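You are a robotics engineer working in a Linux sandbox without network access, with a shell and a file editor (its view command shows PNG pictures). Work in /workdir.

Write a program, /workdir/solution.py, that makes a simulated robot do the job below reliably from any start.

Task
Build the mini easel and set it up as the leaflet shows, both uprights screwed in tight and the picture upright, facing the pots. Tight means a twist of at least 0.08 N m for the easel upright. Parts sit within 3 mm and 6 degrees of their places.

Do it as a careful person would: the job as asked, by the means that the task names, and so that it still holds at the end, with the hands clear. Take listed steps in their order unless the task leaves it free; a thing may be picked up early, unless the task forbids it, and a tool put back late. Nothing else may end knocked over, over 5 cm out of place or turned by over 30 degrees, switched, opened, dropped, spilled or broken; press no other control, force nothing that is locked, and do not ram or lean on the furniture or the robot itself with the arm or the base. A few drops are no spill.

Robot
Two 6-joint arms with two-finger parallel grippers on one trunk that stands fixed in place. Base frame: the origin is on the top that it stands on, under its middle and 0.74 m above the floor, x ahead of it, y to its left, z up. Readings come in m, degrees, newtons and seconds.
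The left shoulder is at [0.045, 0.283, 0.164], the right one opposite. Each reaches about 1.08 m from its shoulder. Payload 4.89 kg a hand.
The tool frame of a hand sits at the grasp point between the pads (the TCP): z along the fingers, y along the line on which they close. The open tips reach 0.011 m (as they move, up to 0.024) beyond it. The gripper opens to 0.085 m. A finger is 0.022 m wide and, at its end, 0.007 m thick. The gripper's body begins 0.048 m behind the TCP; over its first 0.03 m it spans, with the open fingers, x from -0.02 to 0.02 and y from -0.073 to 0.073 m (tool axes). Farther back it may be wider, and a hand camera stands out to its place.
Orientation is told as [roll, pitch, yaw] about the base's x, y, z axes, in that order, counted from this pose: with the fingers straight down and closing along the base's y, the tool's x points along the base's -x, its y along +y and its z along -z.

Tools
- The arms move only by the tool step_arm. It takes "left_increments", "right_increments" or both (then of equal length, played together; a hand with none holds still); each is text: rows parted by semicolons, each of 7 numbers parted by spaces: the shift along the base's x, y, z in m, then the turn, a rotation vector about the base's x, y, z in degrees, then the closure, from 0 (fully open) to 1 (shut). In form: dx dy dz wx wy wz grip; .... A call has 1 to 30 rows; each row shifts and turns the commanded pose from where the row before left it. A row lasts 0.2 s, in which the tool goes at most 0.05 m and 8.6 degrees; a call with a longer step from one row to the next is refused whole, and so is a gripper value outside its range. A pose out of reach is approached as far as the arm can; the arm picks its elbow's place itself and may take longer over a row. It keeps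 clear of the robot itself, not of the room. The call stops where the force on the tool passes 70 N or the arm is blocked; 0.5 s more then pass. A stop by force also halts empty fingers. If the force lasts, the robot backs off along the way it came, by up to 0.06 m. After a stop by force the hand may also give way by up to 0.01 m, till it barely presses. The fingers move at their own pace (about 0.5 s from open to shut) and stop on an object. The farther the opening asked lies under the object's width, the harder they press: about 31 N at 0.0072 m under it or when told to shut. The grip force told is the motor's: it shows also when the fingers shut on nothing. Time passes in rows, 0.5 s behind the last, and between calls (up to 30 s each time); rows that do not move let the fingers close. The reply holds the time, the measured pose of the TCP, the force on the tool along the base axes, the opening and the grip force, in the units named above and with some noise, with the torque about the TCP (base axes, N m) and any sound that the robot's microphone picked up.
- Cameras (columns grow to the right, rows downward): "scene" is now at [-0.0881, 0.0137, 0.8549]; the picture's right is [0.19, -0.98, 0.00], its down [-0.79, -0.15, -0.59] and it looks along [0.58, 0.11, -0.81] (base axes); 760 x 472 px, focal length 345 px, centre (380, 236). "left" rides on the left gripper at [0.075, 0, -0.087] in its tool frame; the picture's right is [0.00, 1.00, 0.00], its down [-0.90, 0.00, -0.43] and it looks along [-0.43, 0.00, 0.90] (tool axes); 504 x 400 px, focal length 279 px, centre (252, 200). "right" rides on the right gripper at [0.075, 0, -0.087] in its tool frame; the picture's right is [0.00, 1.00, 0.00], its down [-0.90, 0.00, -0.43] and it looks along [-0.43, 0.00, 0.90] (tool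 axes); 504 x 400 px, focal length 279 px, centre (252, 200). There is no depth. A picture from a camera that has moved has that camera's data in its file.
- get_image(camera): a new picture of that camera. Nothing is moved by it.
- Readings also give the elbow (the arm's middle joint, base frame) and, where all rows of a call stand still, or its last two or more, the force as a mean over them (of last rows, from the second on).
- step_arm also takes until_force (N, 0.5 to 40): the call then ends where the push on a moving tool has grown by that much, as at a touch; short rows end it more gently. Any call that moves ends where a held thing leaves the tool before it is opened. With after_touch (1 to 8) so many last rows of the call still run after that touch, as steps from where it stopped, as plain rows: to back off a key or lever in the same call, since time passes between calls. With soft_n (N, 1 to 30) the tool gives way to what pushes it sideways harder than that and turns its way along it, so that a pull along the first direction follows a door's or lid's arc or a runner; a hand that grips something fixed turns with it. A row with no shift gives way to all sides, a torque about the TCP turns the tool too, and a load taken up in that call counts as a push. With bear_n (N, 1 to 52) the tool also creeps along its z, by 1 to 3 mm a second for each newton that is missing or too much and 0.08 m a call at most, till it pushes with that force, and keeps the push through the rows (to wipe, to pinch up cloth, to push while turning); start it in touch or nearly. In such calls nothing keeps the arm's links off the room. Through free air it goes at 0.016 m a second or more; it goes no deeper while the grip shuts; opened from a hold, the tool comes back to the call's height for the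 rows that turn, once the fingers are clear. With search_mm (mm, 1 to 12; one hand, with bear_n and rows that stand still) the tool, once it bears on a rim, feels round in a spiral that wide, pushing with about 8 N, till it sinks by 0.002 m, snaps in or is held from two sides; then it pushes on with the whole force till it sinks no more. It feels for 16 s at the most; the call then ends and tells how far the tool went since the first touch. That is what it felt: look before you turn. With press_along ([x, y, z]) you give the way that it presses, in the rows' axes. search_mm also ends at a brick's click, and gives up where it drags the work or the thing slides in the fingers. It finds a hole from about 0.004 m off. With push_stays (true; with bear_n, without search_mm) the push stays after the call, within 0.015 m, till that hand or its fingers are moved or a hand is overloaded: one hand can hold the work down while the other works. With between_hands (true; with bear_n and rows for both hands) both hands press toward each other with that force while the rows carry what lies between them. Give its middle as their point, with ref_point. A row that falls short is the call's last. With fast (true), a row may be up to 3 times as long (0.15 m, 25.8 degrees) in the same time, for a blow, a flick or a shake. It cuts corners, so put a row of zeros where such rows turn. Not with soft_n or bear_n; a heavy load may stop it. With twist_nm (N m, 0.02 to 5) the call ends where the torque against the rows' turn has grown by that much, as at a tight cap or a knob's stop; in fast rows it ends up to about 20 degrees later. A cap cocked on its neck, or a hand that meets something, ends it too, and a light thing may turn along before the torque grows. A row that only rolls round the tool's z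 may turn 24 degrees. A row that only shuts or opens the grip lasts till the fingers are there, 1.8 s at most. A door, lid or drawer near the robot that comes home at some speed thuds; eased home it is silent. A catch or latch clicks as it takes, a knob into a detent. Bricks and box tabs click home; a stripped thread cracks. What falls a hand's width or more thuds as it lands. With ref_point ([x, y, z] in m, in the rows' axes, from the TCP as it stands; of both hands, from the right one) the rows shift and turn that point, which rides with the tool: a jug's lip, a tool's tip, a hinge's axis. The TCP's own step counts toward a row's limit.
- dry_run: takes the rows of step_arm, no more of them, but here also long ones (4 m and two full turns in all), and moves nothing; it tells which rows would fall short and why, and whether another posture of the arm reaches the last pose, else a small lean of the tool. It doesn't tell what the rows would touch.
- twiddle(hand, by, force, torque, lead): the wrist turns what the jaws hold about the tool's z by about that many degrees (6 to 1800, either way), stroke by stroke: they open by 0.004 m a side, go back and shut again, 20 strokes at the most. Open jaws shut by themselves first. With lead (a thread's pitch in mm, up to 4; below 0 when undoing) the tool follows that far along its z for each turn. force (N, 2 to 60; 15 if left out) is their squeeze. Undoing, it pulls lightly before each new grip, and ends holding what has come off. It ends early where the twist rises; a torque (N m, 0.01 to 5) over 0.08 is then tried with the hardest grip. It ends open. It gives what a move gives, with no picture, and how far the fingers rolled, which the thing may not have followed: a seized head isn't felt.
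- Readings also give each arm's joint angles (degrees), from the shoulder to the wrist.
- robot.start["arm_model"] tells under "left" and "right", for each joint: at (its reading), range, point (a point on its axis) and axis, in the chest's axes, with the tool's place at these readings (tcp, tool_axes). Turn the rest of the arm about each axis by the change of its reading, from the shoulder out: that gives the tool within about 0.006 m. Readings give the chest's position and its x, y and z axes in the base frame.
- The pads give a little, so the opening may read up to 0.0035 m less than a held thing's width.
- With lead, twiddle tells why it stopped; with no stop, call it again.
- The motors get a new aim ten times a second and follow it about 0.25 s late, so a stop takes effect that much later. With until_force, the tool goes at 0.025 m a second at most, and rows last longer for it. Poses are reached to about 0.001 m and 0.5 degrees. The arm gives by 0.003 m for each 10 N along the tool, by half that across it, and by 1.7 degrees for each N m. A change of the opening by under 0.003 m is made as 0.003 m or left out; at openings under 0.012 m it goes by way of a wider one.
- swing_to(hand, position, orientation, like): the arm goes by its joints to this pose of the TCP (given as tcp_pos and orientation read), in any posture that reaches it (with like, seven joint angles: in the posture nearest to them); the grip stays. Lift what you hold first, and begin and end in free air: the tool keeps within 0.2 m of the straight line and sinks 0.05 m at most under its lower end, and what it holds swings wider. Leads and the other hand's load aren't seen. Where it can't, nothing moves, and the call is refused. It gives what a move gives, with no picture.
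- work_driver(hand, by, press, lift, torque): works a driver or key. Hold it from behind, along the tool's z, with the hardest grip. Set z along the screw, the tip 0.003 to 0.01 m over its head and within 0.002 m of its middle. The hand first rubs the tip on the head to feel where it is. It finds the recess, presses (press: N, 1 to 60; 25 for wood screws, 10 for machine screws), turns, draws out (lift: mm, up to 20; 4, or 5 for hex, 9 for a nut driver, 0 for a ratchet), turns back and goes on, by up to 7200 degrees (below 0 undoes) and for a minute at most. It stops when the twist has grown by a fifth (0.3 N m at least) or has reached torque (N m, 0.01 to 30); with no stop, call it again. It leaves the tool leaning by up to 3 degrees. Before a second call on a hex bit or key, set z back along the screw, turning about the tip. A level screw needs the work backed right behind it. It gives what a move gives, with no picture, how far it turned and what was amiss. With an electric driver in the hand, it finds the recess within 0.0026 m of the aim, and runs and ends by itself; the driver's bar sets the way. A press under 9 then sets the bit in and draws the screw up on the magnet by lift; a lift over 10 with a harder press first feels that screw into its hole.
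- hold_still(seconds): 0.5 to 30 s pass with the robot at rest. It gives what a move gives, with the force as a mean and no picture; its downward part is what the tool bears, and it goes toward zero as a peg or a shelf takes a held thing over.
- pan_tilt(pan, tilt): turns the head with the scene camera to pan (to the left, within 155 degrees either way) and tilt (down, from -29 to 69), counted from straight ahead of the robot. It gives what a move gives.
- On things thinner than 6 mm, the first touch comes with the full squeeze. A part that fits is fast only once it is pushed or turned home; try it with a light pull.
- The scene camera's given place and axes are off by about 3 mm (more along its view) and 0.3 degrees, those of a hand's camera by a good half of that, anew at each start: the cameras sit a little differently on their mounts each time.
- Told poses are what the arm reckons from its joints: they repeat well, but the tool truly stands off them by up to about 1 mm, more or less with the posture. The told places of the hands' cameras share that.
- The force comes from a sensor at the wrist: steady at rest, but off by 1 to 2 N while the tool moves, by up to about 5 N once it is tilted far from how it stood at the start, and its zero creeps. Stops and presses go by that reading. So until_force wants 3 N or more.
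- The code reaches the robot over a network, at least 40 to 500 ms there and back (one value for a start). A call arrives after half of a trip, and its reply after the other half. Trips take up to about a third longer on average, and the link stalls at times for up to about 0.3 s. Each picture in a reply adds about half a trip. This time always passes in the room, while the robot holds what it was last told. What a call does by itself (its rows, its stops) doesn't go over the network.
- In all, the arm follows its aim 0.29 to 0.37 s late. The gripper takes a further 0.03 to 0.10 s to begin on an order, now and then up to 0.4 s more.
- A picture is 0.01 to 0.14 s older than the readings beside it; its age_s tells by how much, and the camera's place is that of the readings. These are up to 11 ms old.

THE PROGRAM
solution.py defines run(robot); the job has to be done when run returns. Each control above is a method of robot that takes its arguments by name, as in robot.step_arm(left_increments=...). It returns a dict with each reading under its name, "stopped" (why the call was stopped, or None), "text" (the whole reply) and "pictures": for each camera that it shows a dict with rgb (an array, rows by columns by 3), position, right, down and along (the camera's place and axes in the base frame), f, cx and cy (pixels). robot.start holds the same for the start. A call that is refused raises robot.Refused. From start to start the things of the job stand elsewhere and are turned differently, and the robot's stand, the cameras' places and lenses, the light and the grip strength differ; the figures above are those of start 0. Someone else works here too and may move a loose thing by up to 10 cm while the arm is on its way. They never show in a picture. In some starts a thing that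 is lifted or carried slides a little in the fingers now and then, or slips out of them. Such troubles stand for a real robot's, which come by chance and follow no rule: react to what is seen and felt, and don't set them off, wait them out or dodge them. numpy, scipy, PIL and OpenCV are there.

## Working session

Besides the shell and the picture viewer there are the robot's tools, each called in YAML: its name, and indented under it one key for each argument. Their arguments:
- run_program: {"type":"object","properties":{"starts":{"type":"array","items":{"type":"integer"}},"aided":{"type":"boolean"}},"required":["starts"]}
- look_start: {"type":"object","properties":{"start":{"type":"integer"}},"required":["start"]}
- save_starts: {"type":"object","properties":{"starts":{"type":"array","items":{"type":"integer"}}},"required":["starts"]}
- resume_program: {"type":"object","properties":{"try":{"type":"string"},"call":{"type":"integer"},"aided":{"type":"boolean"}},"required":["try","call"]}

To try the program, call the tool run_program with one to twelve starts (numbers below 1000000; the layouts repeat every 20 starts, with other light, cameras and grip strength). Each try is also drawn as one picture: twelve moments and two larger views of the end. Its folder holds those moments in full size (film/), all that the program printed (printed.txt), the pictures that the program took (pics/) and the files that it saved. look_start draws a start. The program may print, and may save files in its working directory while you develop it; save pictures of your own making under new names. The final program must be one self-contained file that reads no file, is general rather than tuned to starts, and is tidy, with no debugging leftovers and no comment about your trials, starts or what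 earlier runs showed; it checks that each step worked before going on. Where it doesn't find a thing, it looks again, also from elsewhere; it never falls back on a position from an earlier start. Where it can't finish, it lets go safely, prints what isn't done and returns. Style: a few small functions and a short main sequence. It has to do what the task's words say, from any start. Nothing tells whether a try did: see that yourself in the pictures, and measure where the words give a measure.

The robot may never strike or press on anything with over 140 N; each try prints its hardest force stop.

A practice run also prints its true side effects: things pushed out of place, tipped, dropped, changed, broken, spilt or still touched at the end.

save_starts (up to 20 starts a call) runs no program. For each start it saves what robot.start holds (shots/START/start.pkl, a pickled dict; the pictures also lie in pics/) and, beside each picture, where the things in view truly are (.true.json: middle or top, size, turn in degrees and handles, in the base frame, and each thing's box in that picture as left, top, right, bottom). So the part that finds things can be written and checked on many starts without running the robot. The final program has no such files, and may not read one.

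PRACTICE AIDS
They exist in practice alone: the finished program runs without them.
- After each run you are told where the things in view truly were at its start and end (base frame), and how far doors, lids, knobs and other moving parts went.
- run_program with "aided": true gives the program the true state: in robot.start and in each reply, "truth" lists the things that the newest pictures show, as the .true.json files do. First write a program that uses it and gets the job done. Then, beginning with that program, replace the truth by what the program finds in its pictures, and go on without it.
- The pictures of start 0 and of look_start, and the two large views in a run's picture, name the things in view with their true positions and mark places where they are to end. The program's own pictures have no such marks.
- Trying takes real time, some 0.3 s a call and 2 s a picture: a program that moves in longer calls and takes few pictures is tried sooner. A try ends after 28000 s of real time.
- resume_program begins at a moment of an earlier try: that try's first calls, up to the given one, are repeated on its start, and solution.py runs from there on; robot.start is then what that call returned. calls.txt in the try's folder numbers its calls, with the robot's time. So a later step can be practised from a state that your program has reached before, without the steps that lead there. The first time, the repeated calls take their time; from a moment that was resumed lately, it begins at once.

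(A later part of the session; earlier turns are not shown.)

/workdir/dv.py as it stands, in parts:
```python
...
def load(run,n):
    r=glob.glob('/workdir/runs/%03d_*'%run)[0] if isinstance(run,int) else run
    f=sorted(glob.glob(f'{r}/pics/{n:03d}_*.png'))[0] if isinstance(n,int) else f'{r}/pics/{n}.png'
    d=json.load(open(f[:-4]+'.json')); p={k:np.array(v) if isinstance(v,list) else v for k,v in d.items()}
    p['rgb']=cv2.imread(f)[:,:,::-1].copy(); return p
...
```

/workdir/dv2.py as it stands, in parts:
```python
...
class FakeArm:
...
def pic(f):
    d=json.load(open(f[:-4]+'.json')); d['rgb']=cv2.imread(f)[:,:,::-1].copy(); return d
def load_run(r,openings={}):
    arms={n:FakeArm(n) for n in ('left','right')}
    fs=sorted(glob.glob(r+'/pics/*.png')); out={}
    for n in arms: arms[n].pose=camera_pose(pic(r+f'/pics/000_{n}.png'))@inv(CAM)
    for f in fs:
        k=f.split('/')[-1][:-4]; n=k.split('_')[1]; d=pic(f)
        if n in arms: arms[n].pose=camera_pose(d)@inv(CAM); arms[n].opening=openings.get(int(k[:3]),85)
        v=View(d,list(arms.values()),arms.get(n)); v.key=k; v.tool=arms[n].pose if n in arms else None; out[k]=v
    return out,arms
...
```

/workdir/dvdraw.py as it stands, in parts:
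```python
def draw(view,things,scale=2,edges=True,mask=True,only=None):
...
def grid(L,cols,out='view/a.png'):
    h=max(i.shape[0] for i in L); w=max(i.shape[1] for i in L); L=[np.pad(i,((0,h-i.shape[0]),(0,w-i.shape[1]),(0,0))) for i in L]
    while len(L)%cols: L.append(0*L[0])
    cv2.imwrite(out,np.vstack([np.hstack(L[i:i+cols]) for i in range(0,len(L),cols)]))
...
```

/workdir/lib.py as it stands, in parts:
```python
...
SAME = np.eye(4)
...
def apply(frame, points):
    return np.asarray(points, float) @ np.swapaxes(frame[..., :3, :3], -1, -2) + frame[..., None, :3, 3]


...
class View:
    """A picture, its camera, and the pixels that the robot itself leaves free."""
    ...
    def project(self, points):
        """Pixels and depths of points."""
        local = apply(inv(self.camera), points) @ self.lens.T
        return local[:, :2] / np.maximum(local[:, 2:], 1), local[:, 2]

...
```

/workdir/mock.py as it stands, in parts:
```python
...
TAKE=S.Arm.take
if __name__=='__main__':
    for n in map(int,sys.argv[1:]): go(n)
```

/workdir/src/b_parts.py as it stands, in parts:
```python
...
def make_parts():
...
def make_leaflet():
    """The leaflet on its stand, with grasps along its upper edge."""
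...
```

```bash
cd /workdir; cat > ov.py <<'E'
"""ov.py run:n[:name] ...  overlays of the last fit made at call n"""
import sys
from dv2 import *
def world(poses):
    P=make_parts(); P['leaflet']=make_leaflet()
    for k,t in P.items(): t.pose=poses.get(k)
    return P
def rundir(r): return r if '/' in r else glob.glob('runs/%03d_start%s'%(int(r.split('.')[0]),r.split('.')[1]))[0]
def view_of(r,key,views,mounts,cover=False):
    d=views[key]; arms=[FakeArm('left'),FakeArm('right')]
    for a,t,o,m in zip(arms,d['tools'],d['openings'],mounts): a.pose,a.opening,a.mount=t,o,m
    arm={'left':arms[0],'right':arms[1]}.get(key[4:])
    v=View(pic(f'{r}/pics/{key}.png'),arms,arm,d['tone']); v.key=r.split('start')[1]+' '+key; v.info=d; return v
def crop(view,things,th,size=300):
    px=view.project(apply(th.pose,th.corners))[0].clip(0,view.free.shape[::-1]); c=(px.min(0)+px.max(0))/2; h=(px.max(0)-px.min(0)).max()/2+25
    sc=max(1,min(8,round(size/h)))
    im=draw(view,things,sc,True,True,[th]); im=np.pad(im,((1500,1500),(1500,1500),(0,0))); x,y=(c*sc+1500).astype(int); k=int(h*sc)
    im=cv2.resize(im[y-k:y+k,x-k:x+k],(2*size,2*size),interpolation=cv2.INTER_AREA); cv2.putText(im,view.key+' '+th.name,(5,18),0,0.6,(0,255,255),1); return im
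if __name__=='__main__':
    L=[]; zoom='-z' in sys.argv; every='-a' in sys.argv
    for a in [a for a in sys.argv[1:] if a[0]!='-']:
        r,n,*name=a.split(':'); r=rundir(r); ev,views=pickle.load(open(r+'/events.pkl','rb'))
        es=[e for e in ev if e['n']==int(n) and (not name or name[0] in e['name'])]
        e=es[-1] if es else dict(views=[k for k in views if int(k[:3])==int(n)],name=None,mounts=[SAME,SAME])
        P=world(e['poses'] if es else views[e['views'][0]]['poses'])
        for k in e['views'][-3:]:
            v=view_of(r,k,views,e['mounts']); T=list(P.values())
            L.append(crop(v,T,P[e['name']],250) if zoom else draw(v,T,1.5 if 'scene' not in k else 1,True,True,None if every or not es else [P[e['name']]]))
    grid(L,min(len(L),3 if zoom else 2))
E
python ov.py 15.0:44 15.0:42 15.0:36 15.11:$(grep -m1 'fit close_in upright' runs/015_start11/log.txt | awk '{print $1}'); grep -v '  spot\|fit update\|refine' runs/015_start11/log.txt | cut -c1-200 | sed -n '25,200p' | grep -v "park\|pic " | head -60
```

```text
 23   60.0 step r look<measure 10  [ 450.5 -282.6  142.1] [ -0.5  40.4 119.7] F [-0.3 -0.8  0.6] op 85.1 
 25   65.6 step r fetch 20  [ 515.4 -397.7  113.3] [ 0.4 -0.1 -3.1] F [0.1 0.5 0.3] op 34.6 
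 26   65.6   fit close_in upright 1 ['026_right'] 0.99 0.00 (624.6 -402.6 25.4) y176.3 l90.0 moved [-0.3 -0.   0.   0.   0.  -0. ] err [-0.8 -0.2  0.4] 
 26   65.6   fit close_in upright 1 ['026_right'] 0.99 0.00 (624.5 -402.6 25.4) y176.2 l90.0 moved [-0.  0.  0.  0.  0.  0.] err [-0.8 -0.2  0.4] 
 27   67.1 step r line<close_in<fetch 3  [ 514.5 -397.3   93. ] [-0.1 -0.1 -2.5] F [0.3 0.3 0.6] op 34.6 
 28   70.6 step r close_in<fetch 9 {'until_force': 6} [ 514.5 -396.7   44.1] [-0.1 -0.1 -3. ] F [-0.1  0.4 -0.1] op 34.6 
 29   71.7 step r fingers<take<close_in<fetch 1  [ 514.5 -396.6   44.1] [-0.1 -0.2 -3. ] F [0.  0.2 0.3] op 15.7 
 30   73.8 step r line<fetch 7  [ 514.1 -396.5  114. ] [-0.1 -0.1 -3. ] F [-0.3 -0.5 -1.3] op 15.7 
 31   77.8 step r hand_over 16  [579.9 -80.4 370.6] [ -0.2  45.  -90. ] F [ 0.1  1.3 -0.6] op 15.7 
 32   77.8   fit measure_hold upright 1 ['032_right'] 0.94 0.00 (580.0 -145.3 279.6) y90.1 l45.5 moved [ 0.4 -0.5  0.4 -0.7  0.  -0.1] err [-0.   1.1  0.7] 
 32   77.8   fit measure_hold upright 1 ['032_right'] 0.95 0.00 (580.1 -145.0 279.3) y90.1 l45.4 moved [ 0.1  0.3 -0.3  0.1 -0.   0. ] err [0.  1.3 0.4] 
 33   80.7 step l hand_over 10  [579.9  50.3 472.4] [-44.2 -10.9 -10.5] F [-1.5  2.4  0. ] op 36.5 
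 34   80.7   fit close_in upright 1 ['034_left'] 0.47 0.00 (580.2 -146.0 280.7) y90.1 l45.4 moved [ 0.  -1.   1.4  0.   0.  -0. ] err [0.1 0.3 1.9] 
 34   80.7   fit close_in upright 1 ['034_left'] 0.47 0.00 (580.2 -145.9 280.9) y90.1 l45.4 moved [ 0.1  0.1  0.2  0.   0.  -0. ] err [0.2 0.3 2.2] 
 34   80.7 TROUBLE the upright 1 has moved
 40   92.2 step r hand_over 15  [579.6 -79.4 370.4] [ -0.1  45.1 -89.7] F [ 0.   1.2 -0.4] op 15.7 
 41   92.2   fit measure_hold upright 1 ['041_right'] 0.95 0.00 (579.9 -143.5 278.7) y90.3 l45.0 moved [-0.3  0.3 -0.2  0.3  0.1 -0.1] err [-0.4  1.3  0.4] 
 41   92.2   fit measure_hold upright 1 ['041_right'] 0.95 0.00 (579.8 -143.6 278.8) y90.3 l45.0 moved [-0.1 -0.1  0.1  0.   0.  -0. ] err [-0.4  1.2  0.5] 
 42   95.1 step l hand_over 10  [578.7  50.8 472.9] [-44.  -10.2 -10.6] F [-1.   2.5  0. ] op 36.5 
 43   95.1   fit close_in upright 1 ['043_left'] 0.50 0.00 (579.8 -144.3 279.8) y90.3 l45.0 moved [ 0.  -0.7  1.   0.   0.  -0. ] err [-0.4  1.4  1.5] 
 43   95.1   fit close_in upright 1 ['043_left'] 0.50 0.00 (579.8 -144.3 279.9) y90.3 l45.0 moved [ 0.   0.1  0.1  0.   0.  -0. ] err [-0.4  1.5  1.6] 
 43   95.1 TROUBLE the upright 1 has moved
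 49  106.6 step r hand_over 15  [580.4 -80.5 370.2] [  0.1  45.  -89.9] F [ 0.   1.7 -0.1] op 15.7 
 50  106.6   fit measure_hold upright 1 ['050_right'] 0.94 0.00 (580.5 -145.2 279.0) y89.8 l45.4 moved [ 0.  -0.4  0.3 -0.2  0.  -0. ] err [-0.5  1.   0.2] 
 50  106.6   fit measure_hold upright 1 ['050_right'] 0.94 0.00 (580.5 -145.2 279.1) y89.8 l45.4 moved [ 0. -0.  0. -0.  0. -0.] err [-0.4  1.   0.2] 
 51  109.5 step l hand_over 10  [581.2  49.8 471.6] [-44.  -10.4 -10.9] F [-1.4  2.3  0.2] op 36.5 
 52  109.5   fit close_in upright 1 ['052_left'] 0.50 0.00 (580.4 -146.0 280.1) y89.8 l45.4 moved [-0.1 -0.8  1.   0.   0.  -0. ] err [-0.5  1.2  2.3] 
 52  109.5   fit close_in upright 1 ['052_left'] 0.50 0.00 (580.5 -145.9 280.2) y89.8 l45.4 moved [ 0.1  0.   0.1  0.   0.  -0. ] err [-0.4  1.2  2.4] 
 52  109.5 TROUBLE the upright 1 has moved
 53  118.8 step r set_down 30  [ 483.2 -260.   142.5] [ 0.1 -0.1 75.2] F [-0.3  0.2 -1.2] op 15.7 
 54  122.5 step r set_down 15  [497.9  92.5  97.6] [0.  0.2 0.1] F [-0.6  0.6 -0.6] op 15.7 
 55  124.4 step r line<lower<set_down 6 {'until_force': 8} [498.3  91.7  87.8] [-0.5  0.7  0.1] F [ 0.   0.8 -0.2] op 15.7 
 56  127.2 step r line<lower<set_down 5 {'until_force': 8} [498.3  92.5  35.1] [0.  0.2 0.1] F [0.2 0.3 0. ] op 15.7 
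 57  129.5 step r line<lower<set_down 8 {'until_force': 8} [498.8  93.   27. ] [0.  0.  0.1] F [-1.1 -0.3  4.5] op 15.7 
 58  131.0 step r fingers<release<set_down 1  [498.7  92.9  27. ] [0.  0.  0.1] F [-0.2  0.5  0.1] op 29.1 
 59  132.9 step r line<set_down 6  [498.6  92.8  94.7] [0.  0.5 0.1] F [-0.1  0.5 -0.1] op 29.1 
 65  143.6 step l look<measure 10  [480.3 101.4 184.2] [ -0.1 -15.  -30. ] F [-0.8  1.  -0.4] op 36.5 
 67  147.0 step l look<measure 13  [501.4 -41.2 129.6] [  0.1  39.8 -90.2] F [ 0.7 -0.1  0. ] op 36.5 
 69  151.8 step l fetch 16  [499.   88.9  97.1] [-0.2 -0.2  0.1] F [ 0.1 -0.3  0. ] op 33.3 
 70  151.8   fit close_in upright 1 ['070_left'] 0.99 0.00 (606.9 89.9 9.5) y19.0 l90.4 moved [-1.7  0.8 -0.   0.   0.   0. ] err [-3.6 -0.1  0.7] 
 70  151.8   fit close_in upright 1 ['070_left'] 0.99 0.00 (606.8 89.9 9.5) y19.0 l90.4 moved [-0.1  0.  -0.  -0.   0.   0. ] err [-3.7 -0.1  0.7] 
 71  153.2 step l line<close_in<fetch 3  [496.7  89.6  76.4] [ 0.2 -0.6  0. ] F [ 0.2  0.2 -0.1] op 33.3 
 72  155.8 step l close_in<fetch 9 {'until_force': 6} [496.9  90.5  39.7] [ 0.3 -0.1  0.1] F [-0.3  2.   0. ] op 33.3 stopped in row 5 (left hand): the force on the tool changed by as much as was aske
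 73  156.7 step l fingers<close_in<fetch 1  [496.9  90.4  39.9] [ 0.3 -0.1  0.1] F [-0.4  2.1  0. ] op 33.3 
 74  158.6 step l line<close_in<fetch 6  [498.2  89.2  97.4] [-0.3 -0.3  0. ] F [ 0.   0.2 -0.7] op 33.3 
 74  158.6 TROUBLE the fingers missed the upright 1
 79  165.7 step l look<measure 10  [479.  101.4 185.2] [  0.2 -14.8 -29.9] F [-0.3  0.8 -0.6] op 33.3 
 81  169.3 step l look<measure 13  [499.6 -41.3 130.5] [ -0.5  40.1 -90.2] F [ 0.2 -0.4  0.4] op 33.3 
 83  174.0 step l fetch 16  [498.9  89.5  97.5] [ 0.1 -0.4  0.4] F [-0.2 -0.2  0.2] op 33.3 
 84  174.0   fit close_in upright 1 ['084_left'] 0.98 0.00 (607.2 89.8 9.5) y19.4 l90.4 moved [-1.6  0.8 -0.  -0.   0.  -0. ] err [-3.3 -0.3  0.7] 
 84  174.0   fit close_in upright 1 ['084_left'] 0.98 0.00 (607.1 89.8 9.4) y19.5 l90.4 moved [-0.1  0.  -0.  -0.   0.   0. ] err [-3.4 -0.3  0.7] 
 85  175.5 step l line<close_in<fetch 3  [496.6  89.4  75.8] [ 0.2 -0.4 -0.2] F [-0.2 -0.1  0.2] op 33.3 
 86  177.9 step l close_in<fetch 10 {'until_force': 6} [497.1  89.7  41.6] [ 0.2 -0.4 -0.1] F [-0.3  0.8  0.2] op 33.3 stopped in row 5 (left hand): the force on the tool changed by as much as was ask
 87  178.8 step l fingers<close_in<fetch 1  [497.1  89.7  41.7] [ 0.2 -0.4 -0.2] F [-0.7  0.5  0.3] op 33.3 
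 88  180.7 step l line<close_in<fetch 6  [498.9  89.   97.2] [ 0.1 -0.5  0.3] F [-0.6  0.  -0.6] op 33.3 
 88  180.7 TROUBLE the fingers missed the upright 1Traceback (most recent call last):
  File "/workdir/ov.py", line 27, in <module>
    v=view_of(r,k,views,e['mounts']); T=list(P.values())
  File "/workdir/ov.py", line 13, in view_of
    v=View(pic(f'{r}/pics/{key}.png'),arms,arm,d['tone']); v.key=r.split('start')[1]+' '+key; v.info=d; return v
           ~~~^^^^^^^^^^^^^^^^^^^^^^^
  File "/workdir/dv2.py", line 10, in pic
    d=json.load(open(f[:-4]+'.json')); d['rgb']=cv2.imread(f)[:,:,::-1].copy(); return d
                ~~~~^^^^^^^^^^^^^^^^
FileNotFoundError: [Errno 2] No such file or directory: 'runs/015_start0/pics/044_left.json'
```

View /workdir/view/a.png

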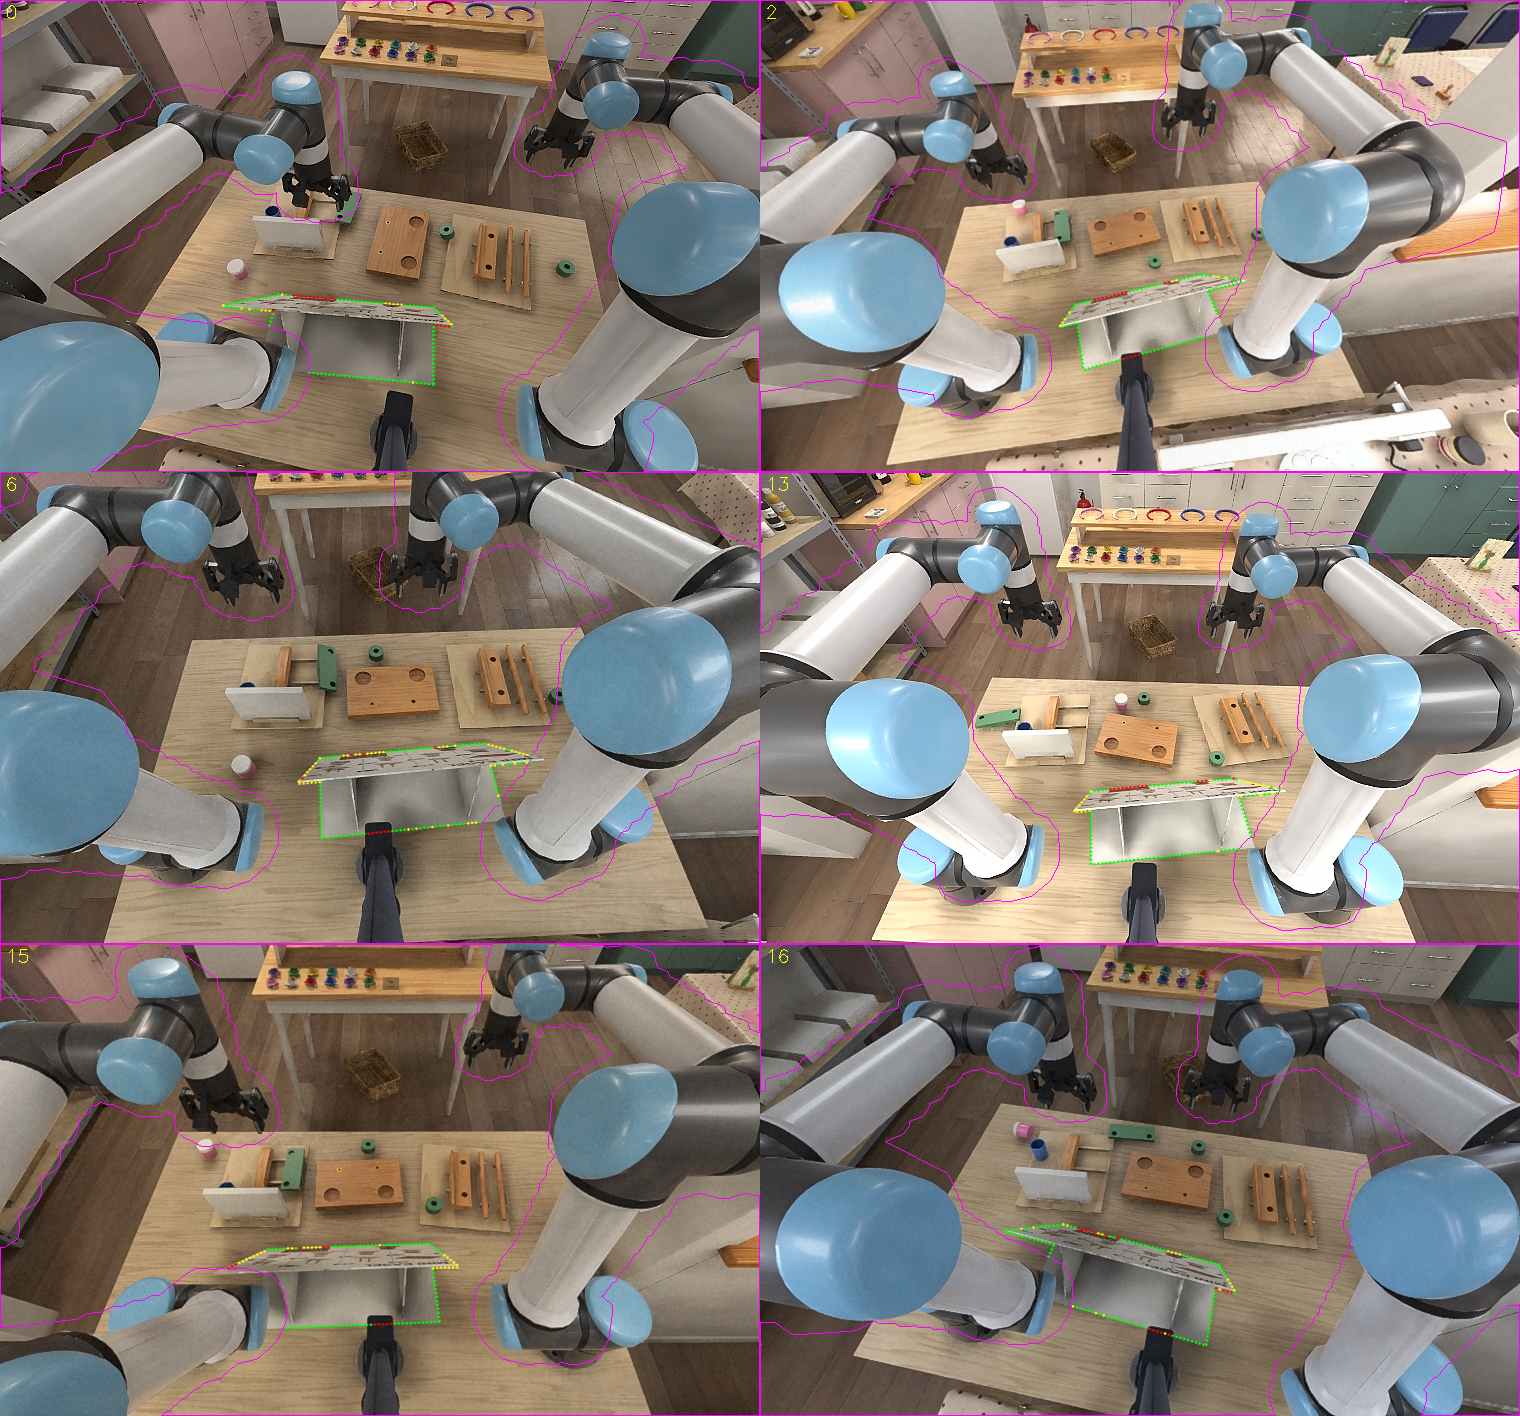

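```bash
cd /workdir && ls && wc -l src/*.py && cat src/a_geo.py src/b_parts.py
```

```text
__pycache__
all_truth.txt
base0.py
base1.py
dv.py
dv2.py
dvdraw.py
kin.py
lay.py
lib.py
lib.sh
m.sh
mk.sh
mock.py
mock0.py
mont.py
old
ov.py
pics
runs
shots
solution.py
src
start0
t1.py
t2.py
t3.py
t4.py
t5.py
t6.py
view
  171 src/a_geo.py
   94 src/b_parts.py
   90 src/c_robot.py
  173 src/d_arm.py
  236 src/e_see.py
  164 src/f_bench.py
  257 src/g_handle.py
   43 src/h_main.py
   68 src/x_debug.py
 1296 total
"""Builds the mini easel of the leaflet with two arms.

Lengths are in mm, angles in degrees, and a pose is a 4 x 4 matrix in the robot's base frame.
Every part has a shape model. It is found by its colour, measured by fitting the model's
outline to the pictures, and moved along paths that are checked against all other models.
"""
from copy import copy
from functools import cached_property, lru_cache
from itertools import product

import cv2
import numpy as np
from scipy.spatial import ConvexHull
from scipy.spatial.distance import cdist
from scipy.spatial.transform import Rotation

X, Y, Z = np.eye(3)
SAME = np.eye(4)
inv, norm = np.linalg.inv, np.linalg.norm


class Trouble(Exception):
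    """A step did not go as planned."""


class NoRoom(Trouble):
    """An arm has no room for what it should do."""


class BadHold(Trouble):
    """A thing sits in the fingers so that it has to be taken anew."""


# ---------------------------------------------------------------- poses

def unit(v):
    return v / np.maximum(norm(v, axis=-1, keepdims=True), 1e-9)


def pose(rotation=np.eye(3), position=(0, 0, 0)):
    out = np.eye(4)
    out[:3, :3], out[:3, 3] = rotation, position
    return out


def shift(x=0, y=0, z=0):
    return pose(position=(x, y, z))


def turn(axis, degrees):
    return pose(Rotation.from_rotvec(axis * degrees, degrees=True).as_matrix())


def axes(z, x, position=(0, 0, 0)):
    """The pose with this z axis and an x axis as near to x as can be."""
    z = unit(np.array(z, float))
    x = unit(x - np.dot(x, z) * z)
    return pose(np.column_stack([x, np.cross(z, x), z]), position)


def nudge(step):
    """The pose of a shift (first three numbers) and a rotation vector (last three)."""
    return pose(Rotation.from_rotvec(step[3:], degrees=True).as_matrix(), step[:3])


def as_step(frame):
    return np.r_[frame[:3, 3], Rotation.from_matrix(frame[:3, :3]).as_rotvec(degrees=True)]


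def between(start, end):
    """The shift and the turn from one pose to another, along the base's axes."""
    return as_step(pose(end[:3, :3] @ start[:3, :3].T, end[:3, 3] - start[:3, 3]))


def apply(frame, points):
    return np.asarray(points, float) @ np.swapaxes(frame[..., :3, :3], -1, -2) + frame[..., None, :3, 3]


def angle(a, b):
    return np.degrees(np.arccos(np.clip((unit(a) * unit(b)).sum(-1), -1, 1)))


def heading(frame):
    return np.degrees(np.arctan2(frame[1, 0], frame[0, 0]))


DOWN = pose(np.diag([-1.0, 1.0, -1.0]))


# ---------------------------------------------------------------- shapes

class Solid:
    """A convex piece of a thing, given by its corners."""

    def __init__(self, corners, colour=None, is_round=False, frame=SAME):
        corners = np.array(corners, float)
        low, high = corners.min(0), corners.max(0)
        self.corners, self.colour, self.is_round = apply(frame, corners), colour, is_round
        self.planes = np.unique(ConvexHull(self.corners).equations.round(5), axis=0)
        self.frame, self.half = frame @ shift(*(low + high) / 2), (high - low) / 2

    def distance(self, frame, points):
        """Signed distance of points from the box or cylinder that encloses this piece."""
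        local = np.abs(apply(inv(frame @ self.frame), points))
        x, y, z = (local[..., i] - self.half[i] for i in range(3))
        if self.is_round:
            x = np.hypot(local[..., 0], local[..., 1]) - self.half[0]
            y = np.minimum(x, 0)
        outside = np.sqrt(np.maximum(x, 0) ** 2 + np.maximum(y, 0) ** 2 + np.maximum(z, 0) ** 2)
        return outside + np.minimum(np.maximum(np.maximum(x, y), z), 0)

    def hides(self, frame, eye, points):
        """Which of the points lie behind this piece, seen from the eye."""
        eye, points = apply(inv(frame), [eye])[0], apply(inv(frame), points)
        start = self.planes[:, :3] @ eye + self.planes[:, 3] + 0.3
        rate = (points - eye) @ self.planes[:, :3].T
        cross = -start / np.where(np.abs(rate) < 1e-9, 1e-9, rate)
        enter = np.where(rate < -1e-9, cross, 0).max(1)
        leave = np.where(rate >= -1e-9, cross, 1).min(1)
        return np.maximum(enter, 0) < np.minimum(leave, 1)

    def skin(self, gap=13):
        """Points on the enclosing box or cylinder."""
        grid = [np.linspace(-1, 1, int(np.ceil(2 * h / gap)) + 1) for h in self.half]
        points = np.array(list(product(*grid)))
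        points = points[np.abs(points).max(1) == 1]
        if self.is_round:
            points[:, :2] = unit(points[:, :2]) * np.abs(points[:, :2]).max(1, keepdims=True)
        return apply(self.frame, points * self.half)


def block(xs, ys, zs, colour=None, frame=SAME):
    return Solid(list(product(xs, ys, zs)), colour, frame=frame)


def circle(radius, count=40):
    angles = np.arange(count) * 2 * np.pi / count
    return radius * np.column_stack([np.cos(angles), np.sin(angles), np.zeros(count)])


def lathed(profile, colour=None, frame=SAME):
    """A round piece from its (radius, height) pairs."""
    return Solid(np.vstack([circle(r) + z * Z for r, z in profile]), colour, True, frame)


class Thing:
    """A rigid thing and its pose, which is None until it is found.

    holes: the rims of its holes, as (x, y, z, radius, facing); mark: a grey or blue spot that tells its ends apart;
    rests: the ways in which it may lie; twins: the turns that leave it as it is;
    grasps: tool poses in its frame, with the widths there.
    """

    def __init__(self, name, solids, holes=(), mark=None, rests=(SAME,), twins=(SAME,), grasps=()):
        self.name, self.solids, self.holes, self.mark = name, solids, holes, mark
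        self.rests, self.twins, self.grasps, self.pose = rests, np.array(twins), grasps, None
        self.corners = np.vstack([solid.corners for solid in solids])
        self.middle = (self.corners.min(0) + self.corners.max(0)) / 2
        self.radius = norm(self.corners - self.middle, axis=1).max()
        self.colours = {solid.colour for solid in solids}

    @cached_property
    def skin(self):
        return np.vstack([solid.skin() for solid in self.solids])

    def centre(self):
        return apply(self.pose, [self.middle])[0]

    def turned(self, change):
        """Its pose after a turn about its middle."""
        return shift(*self.centre()) @ change @ shift(*-self.centre()) @ self.pose


# ---------------------------------------------------------------- the kit

# The parts have their origin underneath and stand as in the finished easel, whose front is -y.
BASE_TOP, ROD_LENGTH, STUD_LENGTH, PITCH = 26, 223, 6, 1.25
ROD_TOP = BASE_TOP + ROD_LENGTH

# The leaflet's steps in their order: each part's place on the base, and how far above it the way is free.
STEPS = {
    'upright 1': ((-55, 45, BASE_TOP), STUD_LENGTH),
    'upright 2': ((55, 45, BASE_TOP), STUD_LENGTH),
    'collar 1': ((-55, 45, BASE_TOP), ROD_TOP - BASE_TOP),
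    'collar 2': ((55, 45, BASE_TOP), ROD_TOP - BASE_TOP),
    'ledge': ((0, 45, 50), ROD_TOP - 50),
    'canvas': ((0, 26.2, 72), ROD_TOP - 72),
    'clamp': ((0, 45, 202), ROD_TOP - 202 + 8),
    'crest': ((0, 45, 237), ROD_TOP - 237),
    'beaker': ((-75, -40, 16), 10),
    'tub': ((75, -40, 16), 10),
}


def finger_tip(opening):
    """How far the finger tips reach beyond the TCP."""
    return np.sqrt(57.5 ** 2 - (opening / 2 - 5.5) ** 2) - 33


def grasp(point, width, tilt=0, yaw=0, beyond=0):
    """A grasp across y whose finger tips end beyond the point; a positive tilt lifts the camera."""
    return shift(*point) @ turn(Z, yaw) @ turn(Y, tilt) @ DOWN @ shift(z=beyond - finger_tip(width)), width


def make_parts():
    def bores(height, radius, xs=(-55, 55)):
        return [(x, 0, z, radius, facing) for x in xs for z, facing in ((height, 1), (0, -1))]

    def from_above(xs, y, z, width, tilts=(0,)):
        return [grasp((x * way, y, z + 11 * abs(np.sin(np.radians(tilt)))), width, tilt, 90 - 90 * way)
                for tilt in tilts for x in xs for way in (1, -1)]

    spins, half_turns = [turn(Z, yaw) for yaw in range(0, 360, 15)], [SAME, turn(Z, 180)]
    standing, lying = shift(z=5), shift(z=22) @ turn(Y, 90)
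    sockets = [(*STEPS[name][0][:2], BASE_TOP, radius, 1)
               for name, radius in (('upright 1', 4), ('upright 2', 4), ('beaker', 22.75), ('tub', 22.75))]
    arch = [(x, y, z) for x, rise, _ in circle(72)[:21] for y in (-14, 14) for z in (0, 16 + rise * 16 / 72)]
    rod = dict(solids=[lathed([(8, 0), (8, ROD_LENGTH - 7), (5, ROD_LENGTH)], 'wood'),
                       lathed([(4, -STUD_LENGTH), (4, 0)], 'steel')],
               mark=(0, 0, -3), rests=[shift(z=20) @ turn(Y, 90)], twins=spins,
               grasps=[grasp((0, 0, 110), 16, 90, beyond=depth) for depth in (11, 6)])
    collar = dict(solids=[lathed([(22, 0), (22, 24)], 'green')], holes=bores(24, 8.3, [0]),
                  rests=[standing, lying], twins=spins,
                  grasps=[grasp((0, 0, z), 44, tilt, beyond=8.5) for z in (19, 23) for tilt in (55, 65)])
    pot_grasps = [grasp((0, 0, 39), 44, tilt, beyond=13) for tilt in (15, 30, -15, -30, 45, -45, 60)]
    parts = [
        Thing('base', [block((-120, 120), (-75, 75), (0, BASE_TOP), 'wood')], sockets),
        Thing('canvas', [block((-90, 90), (-8.5, 8.5), (0, 130), 'white')], mark=(0, -9, 35),
              rests=[shift(z=9)], grasps=from_above([-12], 0, 100, 17, (0, 25, -25))),
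        Thing('ledge', [block((-90, 90), (-36, 18), (0, 22), 'wood'), block((-90, 90), (-36, -29.5), (20, 31), 'wood')],
              bores(22, 8.6), rests=[shift(z=19)], grasps=from_above([0], -32.75, 22.5, 6.5)),
        Thing('crest', [Solid(arch, 'wood')], rests=[shift(z=21)], twins=half_turns, grasps=from_above((0, 25), 0, 6, 28, (0, 20, -20))[::2]),
        Thing('upright 1', **rod), Thing('upright 2', **rod),
        Thing('clamp', [block((-72, 72), (-37, 14), (0, 12), 'green'), block((-25, 25), (-37, -32), (-8, 2), 'green')],
              bores(12, 8.8), rests=[shift(z=12)], grasps=from_above((0, 25, -25, 50), -11.5, 3.5, 51, (0, 20, -20))),
        Thing('collar 1', **collar), Thing('collar 2', **collar),
        Thing('beaker', [lathed([(21, 0), (22, 1.5), (22, 55)], 'blue')], [(0, 0, 55, 19, 1)],
              rests=[standing, lying], twins=spins, grasps=pot_grasps),
        Thing('tub', [lathed([(21, 0), (22, 1.5), (22, 35)], 'pink'), lathed([(23, 35), (23, 45), (21.5, 46.5)], 'white')],
              rests=[standing, lying], twins=spins, grasps=pot_grasps),
    ]
    return {part.name: part for part in parts}


def make_leaflet():
    """The leaflet on its stand, with grasps along its upper edge."""
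    panel = shift(0, -96.5, 0) @ turn(X, -30)
    grasps = [grasp((x, 1.5, 290), 3, tilt, yaw, beyond=8)
              for x in (0, -70, 70, -180, 180) for tilt in (-60, -30, 0, 30, 60) for yaw in (0, 180)]
    return Thing('leaflet', [block((-210, 210), (-96.5, 96.5), (0, 3), 'white'),
                             block((-210, 210), (0, 3), (0, 305), 'white', panel)],
                 grasps=[(panel @ tool, width) for tool, width in grasps])


def make_boards():
    """The boards that the kit is laid out on, each in the frame of the part that marks it."""
    cradles = [block((x - 4, x + 4), (46, 121), (-10, 6)) for x in (-70, 70)]
    rails = [block((-115, 20), (y - 4, y + 4), (0, 12)) for y in (-103, -184)]
    return {'ledge': Thing('board', [block((-140, 140), (-116, 124), (-19, -10)), *cradles]),
            'canvas': Thing('board', [block((-120, 120), (-248, 32), (-9, 0)), block((-60, 60), (-16, 16), (0, 16)), *rails])}


def make_post():
    """The post and the low wall beside the table, seen from the middle of the table's right edge."""
    return Thing('post', [block((-114, 19), (-150, -14), (-100, 1000)), block((-150, 80), (-400, -120), (-100, 330))])
```

```bash
cd /workdir && cat src/c_robot.py src/d_arm.py
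```

```text
# ---------------------------------------------------------------- the robot's own shape

@lru_cache(None)
def hand_solids(opening):
    """Pads, finger linkages and palm in the tool frame."""
    y, tip = opening / 2, finger_tip(opening)
    solids = []
    for side in (-1, 1):
        pad = product((-11, 11), (y, y + 7.5), (tip - 37.5, tip))
        back = [(x, y + out, tip - up) for x in (-13.5, 13.5) for out, up in ((7, 16), (2, 38), (2, 50), (31, 45), (32, 56))]
        link = [(x, out, z) for x in (-19.5, 19.5) for out, z in
                ((y + 2, tip - 41), (y + 13, tip - 40), (y + 32, tip - 54), (62 + y / 7, -60 - y / 2), (62, -93), (7, -80))]
        solids += [Solid(np.array(list(corners)) * (1, side, 1)) for corners in (pad, back, link)]
    return solids + [block((-20, 20), (-37, 37), (-95, -56)), block((-36, 36), (-37, 37), (-95, -68))]


@lru_cache(None)
def hand_balls(opening):
    """Balls (x, y, z, radius) that fill the hand, with a margin that grows away from the tips."""
    balls = []
    for solid in hand_solids(opening):
        ends = solid.corners[ConvexHull(solid.corners).simplices]
        shares = np.array([s for s in product(range(4), repeat=3) if sum(s) == 3]) / 3
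        points = np.vstack([solid.corners, (shares @ ends).reshape(-1, 3)])
        points = points[np.unique((points // 9).astype(int), axis=0, return_index=True)[1]]
        points = np.unique(np.vstack([solid.corners, points]), axis=0)
        balls += [(*point, np.clip(-point[2] / 10, 1, 5)) for point in points]
    balls += [(0, 0, z, 43) for z in range(-180, -100, 15)]
    balls += [(82, 0, z, 21) for z in (-92, -103)] + [(x, 0, -115, 16) for x in (45, 62)]
    balls += [(-43, y, z, 18) for y in (-8, 8) for z in (-92, -108)]
    return np.array(balls)


def arm_balls(side, tools):
    """For tool poses: the arm's ball centres, their radii, the wrist's roll and the joints' slack."""
    x, z = tools[:, :3, 0], tools[:, :3, 2]
    foot, wrist = np.array([60, side * 420, 164]), tools[:, :3, 3] - 242 * z
    away = np.hypot(*(wrist - foot)[:, :2].T)
    pan = np.arctan2(*(wrist - foot)[:, 1::-1].T) + side * np.arcsin(134 / np.maximum(away, 134))
    ahead = np.column_stack([np.cos(pan), np.sin(pan), 0 * pan])
    inward = -side * np.cross(Z, ahead)
    knuckle = unit(side * np.cross(inward, z))
    bend = wrist - 100 * knuckle
    fore = bend - 127 * inward
    out, up = ((fore - foot) * ahead).sum(1), (fore - foot)[:, 2]
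    reach = np.hypot(out, up)
    lift = np.arctan2(out, up) - np.arccos(np.clip((425 ** 2 + reach ** 2 - 392 ** 2) / (850 * reach), -1, 1))
    upper = np.sin(lift)[:, None] * ahead + np.cos(lift)[:, None] * Z
    shoulder = foot + 138 * inward
    elbow = shoulder + 425 * upper
    tubes = [(shoulder + 20 * inward, shoulder - 60 * inward, 60, 3), (shoulder, shoulder + 100 * upper, 58, 5),
             (shoulder + 125 * upper, elbow, 50, 10), (elbow + 15 * inward, elbow - 131 * inward, 60, 4),
             (elbow - 131 * inward, fore, 42, 10), (fore - 20 * inward, bend, 44, 4),
             (bend - 20 * knuckle, wrist, 44, 4), (wrist - 20 * z, wrist + 50 * z, 44, 3)]
    centres = np.stack([a + (b - a) * t for a, b, _, count in tubes for t in np.linspace(0, 1, count)], 1)
    radii = np.concatenate([[radius + 6] * count for _, _, radius, count in tubes])
    roll = np.degrees(np.arctan2((np.cross(x, knuckle) * z).sum(1), -(knuckle * x).sum(1)))
    square = np.degrees(np.arccos(np.abs((z * inward).sum(1)).clip(0, 1)))
    slack = np.min([(805 - reach) / 2, (reach - 170) / 2, (away - 190) / 2, square - 22, 170 - np.abs(roll)], axis=0)
    return centres, radii, roll, slack


def gaps(centres, radii, things, table=True):
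    """The room that each ball leaves to the things and the table, up to 40 mm."""
    room = np.minimum(centres[..., 2] - radii + (0 if table else 99), 40)
    for thing in things:
        near = norm(centres - thing.centre(), axis=-1) - radii < thing.radius + 40
        if near.any():
            distance = np.full(near.shape, np.inf)
            distance[near] = np.min([solid.distance(thing.pose, centres[near]) for solid in thing.solids], axis=0)
            room = np.minimum(room, distance - radii)
    return room


def glide(start, end, laps=0, pace=40):
    """Poses from start to end, eased at both ends; the turn about the vertical may take extra laps."""
    change = Rotation.from_matrix(end[:3, :3] @ start[:3, :3].T)
    yaw = (np.degrees(2 * np.arctan2(*change.as_quat()[2:])) + 180) % 360 - 180 + 360 * laps
    tip = (Rotation.from_rotvec(-yaw * Z, degrees=True) * change).as_rotvec(degrees=True)
    travel = end[:3, 3] - start[:3, 3]
    rows = max(norm(travel) / pace, np.hypot(yaw, norm(tip)) / 7.5)
    count = int(np.ceil(rows + 2)) if rows > 0.3 else 1
    speed = np.minimum(np.minimum(np.arange(count) + 1, count - np.arange(count)), 3)
    share = (np.cumsum(speed) / speed.sum())[:, None]
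    turns = Rotation.from_rotvec(share * yaw * Z, degrees=True) * Rotation.from_rotvec(share * tip, degrees=True)
    poses = np.tile(start, (count, 1, 1))
    poses[:, :3, :3], poses[:, :3, 3] = turns.as_matrix() @ start[:3, :3], start[:3, 3] + share * travel
    return poses


# ---------------------------------------------------------------- moving

def camera_pose(picture):
    turned = np.column_stack([picture[key] for key in ('right', 'down', 'along')])
    return pose(Rotation.from_matrix(turned).as_matrix(), 1000 * np.array(picture['position']))


class Arm:
    """One arm: its readings, the room that it has, and its moves."""

    def __init__(self, robot, name):
        self.robot, self.name, self.side = robot, name, 1 if name == 'left' else -1
        self.held, self.hold = None, None   # the thing in the fingers and its pose in the tool frame
        self.other, self.width = None, 85
        self.read(robot.start)
        self.home = shift(500, self.side * 330, 380) @ DOWN
        self.eye = inv(self.pose) @ camera_pose(robot.start['pictures'][name])
        self.mount = SAME                   # how far the camera truly sits from its told place

    def read(self, reply):
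        turned = Rotation.from_euler('xyz', reply[self.name + '_orientation'], degrees=True)
        self.pose = pose(turned.as_matrix(), 1000 * np.array(reply[self.name + '_tcp_pos'])) @ DOWN
        self.opening = 1000 * reply[self.name + '_opening']
        self.force = np.array(reply[self.name + '_wrist_force'])
        if self.held and self.opening < self.grip_width - 4.5:
            self.held.pose, self.held = None, None
        if self.held:
            self.held.pose = self.pose @ self.hold

    def call(self, control, **arguments):
        """Calls a control of the robot and reads the reply."""
        try:
            reply = getattr(self.robot, control)(**arguments)
        except self.robot.Refused as refusal:
            raise Trouble('a move was refused: %s' % refusal)
        held = self.held
        self.read(reply)
        if held and not self.held:
            raise Trouble('the %s slipped out of the fingers' % held.name)
        return reply

    def balls(self, tool):
        """The whole arm at this tool pose, coarsely."""
        centres, radii = arm_balls(self.side, tool[None])[:2]
        hand = np.array([(0, 0, -130, 45), (70, 0, -100, 35), (0, 0, -10, 35)]
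                        + [(0, y, z, 40) for y in (-35, 35) for z in (-75, -30)])
        return np.vstack([centres[0], apply(tool, hand[:, :3])]), np.r_[radii, hand[:, 3]]

    def room(self, tools, things, opening=None, load=None, beside=None, snug=False):
        """For each tool pose, the least room left to things, the table, the other arm and the joints' limits.

        load: points of a held thing in the tool frame; beside: the other arm's tool pose, if not the present one.
        The arm's links count their room threefold, and with snug so do the finger tips.
        """
        tools = np.reshape(tools, (-1, 4, 4))
        links, sizes, _, slack = arm_balls(self.side, tools)
        hand = hand_balls(round(np.clip(self.width if opening is None else opening, 0, 85)))
        weights = np.r_[np.full(len(sizes), 3), np.where(snug & (hand[:, 2] > -10), 3, 1)]
        if load is not None:
            hand = np.vstack([hand, np.column_stack([load, np.full(len(load), 2)])])
            weights = np.r_[weights, np.ones(len(load))]
        centres, radii = np.hstack([links, apply(tools, hand[:, :3])]), np.r_[sizes, hand[:, 3]]
        few = np.r_[0:len(sizes), len(sizes):len(radii):7]
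        others, other_radii = self.other.balls(self.other.pose if beside is None else beside)
        apart = cdist(centres[:, few].reshape(-1, 3), others).reshape(len(tools), len(few), -1) - other_radii
        return np.min([3 * slack, (gaps(centres, radii, things) * weights).min(1), (apart.min(2) - radii[few]).min(1)], axis=0)

    def leg(self, start, end, pace=40):
        """The poses from start to end that keep the wrist's roll within its range, or None."""
        for poses in sorted((glide(start, end, laps, pace) for laps in (0, -1, 1)), key=len):
            roll = arm_balls(self.side, np.concatenate([start[None], poses]))[2]
            if np.abs(np.diff(roll)).max() < 40:
                return poses

    def ways(self, start, goal):
        """Chains of poses from start to goal: straight, over the things, or round by a place in between."""
        def lifted(frame, height):
            return shift(z=max(0, height - frame[2, 3])) @ frame

        heights = np.arange(min(start[2, 3], goal[2, 3]) + 45, 520, 45)
        yield [start, goal]
        for height in heights:
            yield [start, lifted(start, height), lifted(goal, height), goal]
        for height, (x, y), like in product(heights[::2], [(620, 150), (480, 330)], (start, goal)):
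            midway = shift(x, self.side * y, height) @ turn(Z, heading(like @ turn(Z, 90)) - 90) @ turn(X, 180)
            yield [start, lifted(start, height), midway, lifted(goal, height), goal]

    def route(self, goal, things):
        """The first way to the goal with ample room, else the roomiest free one, else None."""
        things = [thing for thing in things if thing is not self.held]
        load = apply(self.hold, self.held.skin) if self.held else None
        ends, best = np.array([self.pose, goal]), (-np.inf, None)
        end_room = self.room(ends, things, load=load)
        for way in self.ways(*ends):
            pairs = [(a, b) for a, b in zip(way, way[1:]) if not np.allclose(a, b)] or [ends]
            legs = [self.leg(a, b, 15) for a, b in pairs]
            if any(leg is None for leg in legs):
                continue
            poses = np.concatenate(legs)
            room = self.room(poses, things, load=load)
            away = norm(poses[:, None, :3, 3] - ends[:, :3, 3], axis=-1)
            spare = (room - np.minimum(25, (end_room - 3 + 0.15 * away).min(1))).min()
            if room.min() >= min(3, end_room[0] - 1) and spare > best[0]:
                best = spare, np.concatenate([self.leg(a, b) for a, b in pairs])
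                if spare >= 0:
                    break
        return best[1]

    def play(self, poses, **guards):
        """Sends the poses as rows, and tells why the arm stopped early, if it did."""
        grip = np.clip(1 - self.width / 85, 0, 1)
        for first in range(0, len(poses), 30):
            chain = [self.pose, *poses[first:first + 30]]
            rows = [np.r_[between(a, b) * ([0.001] * 3 + [1] * 3), grip] for a, b in zip(chain, chain[1:])]
            text = '; '.join(' '.join('%.6f' % value for value in row) for row in rows)
            stopped = self.call('step_arm', **{self.name + '_increments': text}, **guards)['stopped']
            if stopped:
                return stopped

    def line(self, goal, pace=40, **guards):
        return self.play(glide(self.pose, goal, pace=pace), **guards)

    def settle(self, goal):
        """Goes to a near pose, and takes out what error is left."""
        for _ in range(3):
            miss = between(self.pose, goal)
            if norm(miss[:3]) < 0.4 and norm(miss[3:]) < 0.2:
                break
            self.line(goal, 20)

    def travel(self, goal, things):
        """Goes to the goal round the things, and tells whether there was a way."""
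        poses = self.route(goal, things)
        if poses is None:
            return False
        stopped = self.play(poses)
        miss = between(self.pose, goal)
        if stopped or norm(miss[:3]) > 8 or norm(miss[3:]) > 4:
            raise Trouble('the %s arm did not get there (%s)' % (self.name, stopped))
        return True

    def fingers(self, width):
        self.width = width
        self.play([self.pose])

    def take(self, thing, width):
        """Shuts the fingers, and tells whether they hold something of that width."""
        self.fingers(0)
        if width - min(4.5, width * 0.7) < self.opening < width + 3:
            self.held, self.hold, self.grip_width = thing, inv(self.pose) @ thing.pose, width
        return self.held is thing

    def release(self, spare=14):
        self.held = None
        self.fingers(self.opening + spare)

    def sight(self, tool, points, things):
        """The share of the points that the camera would show from this tool pose, clear of the fingers."""
        camera = tool @ self.eye
        x, y, depth = apply(inv(camera), points).T
        seen = (np.abs(x) < 0.85 * depth) & (y > -0.68 * depth) & (y < 0.13 * depth)
        for thing in things:
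            frame = tool @ self.hold if thing is self.held else thing.pose
            for solid in thing.solids:
                seen &= ~solid.hides(frame, camera[:3, 3], points)
        return seen.mean()


def viewpoint(target, distance, yaw=0, tilt=0):
    """The tool pose that shows the target well, from that distance."""
    return shift(*target) @ turn(Z, yaw) @ turn(Y, tilt) @ DOWN @ shift(0.2 * distance - 75, 0, 87 - distance)
```

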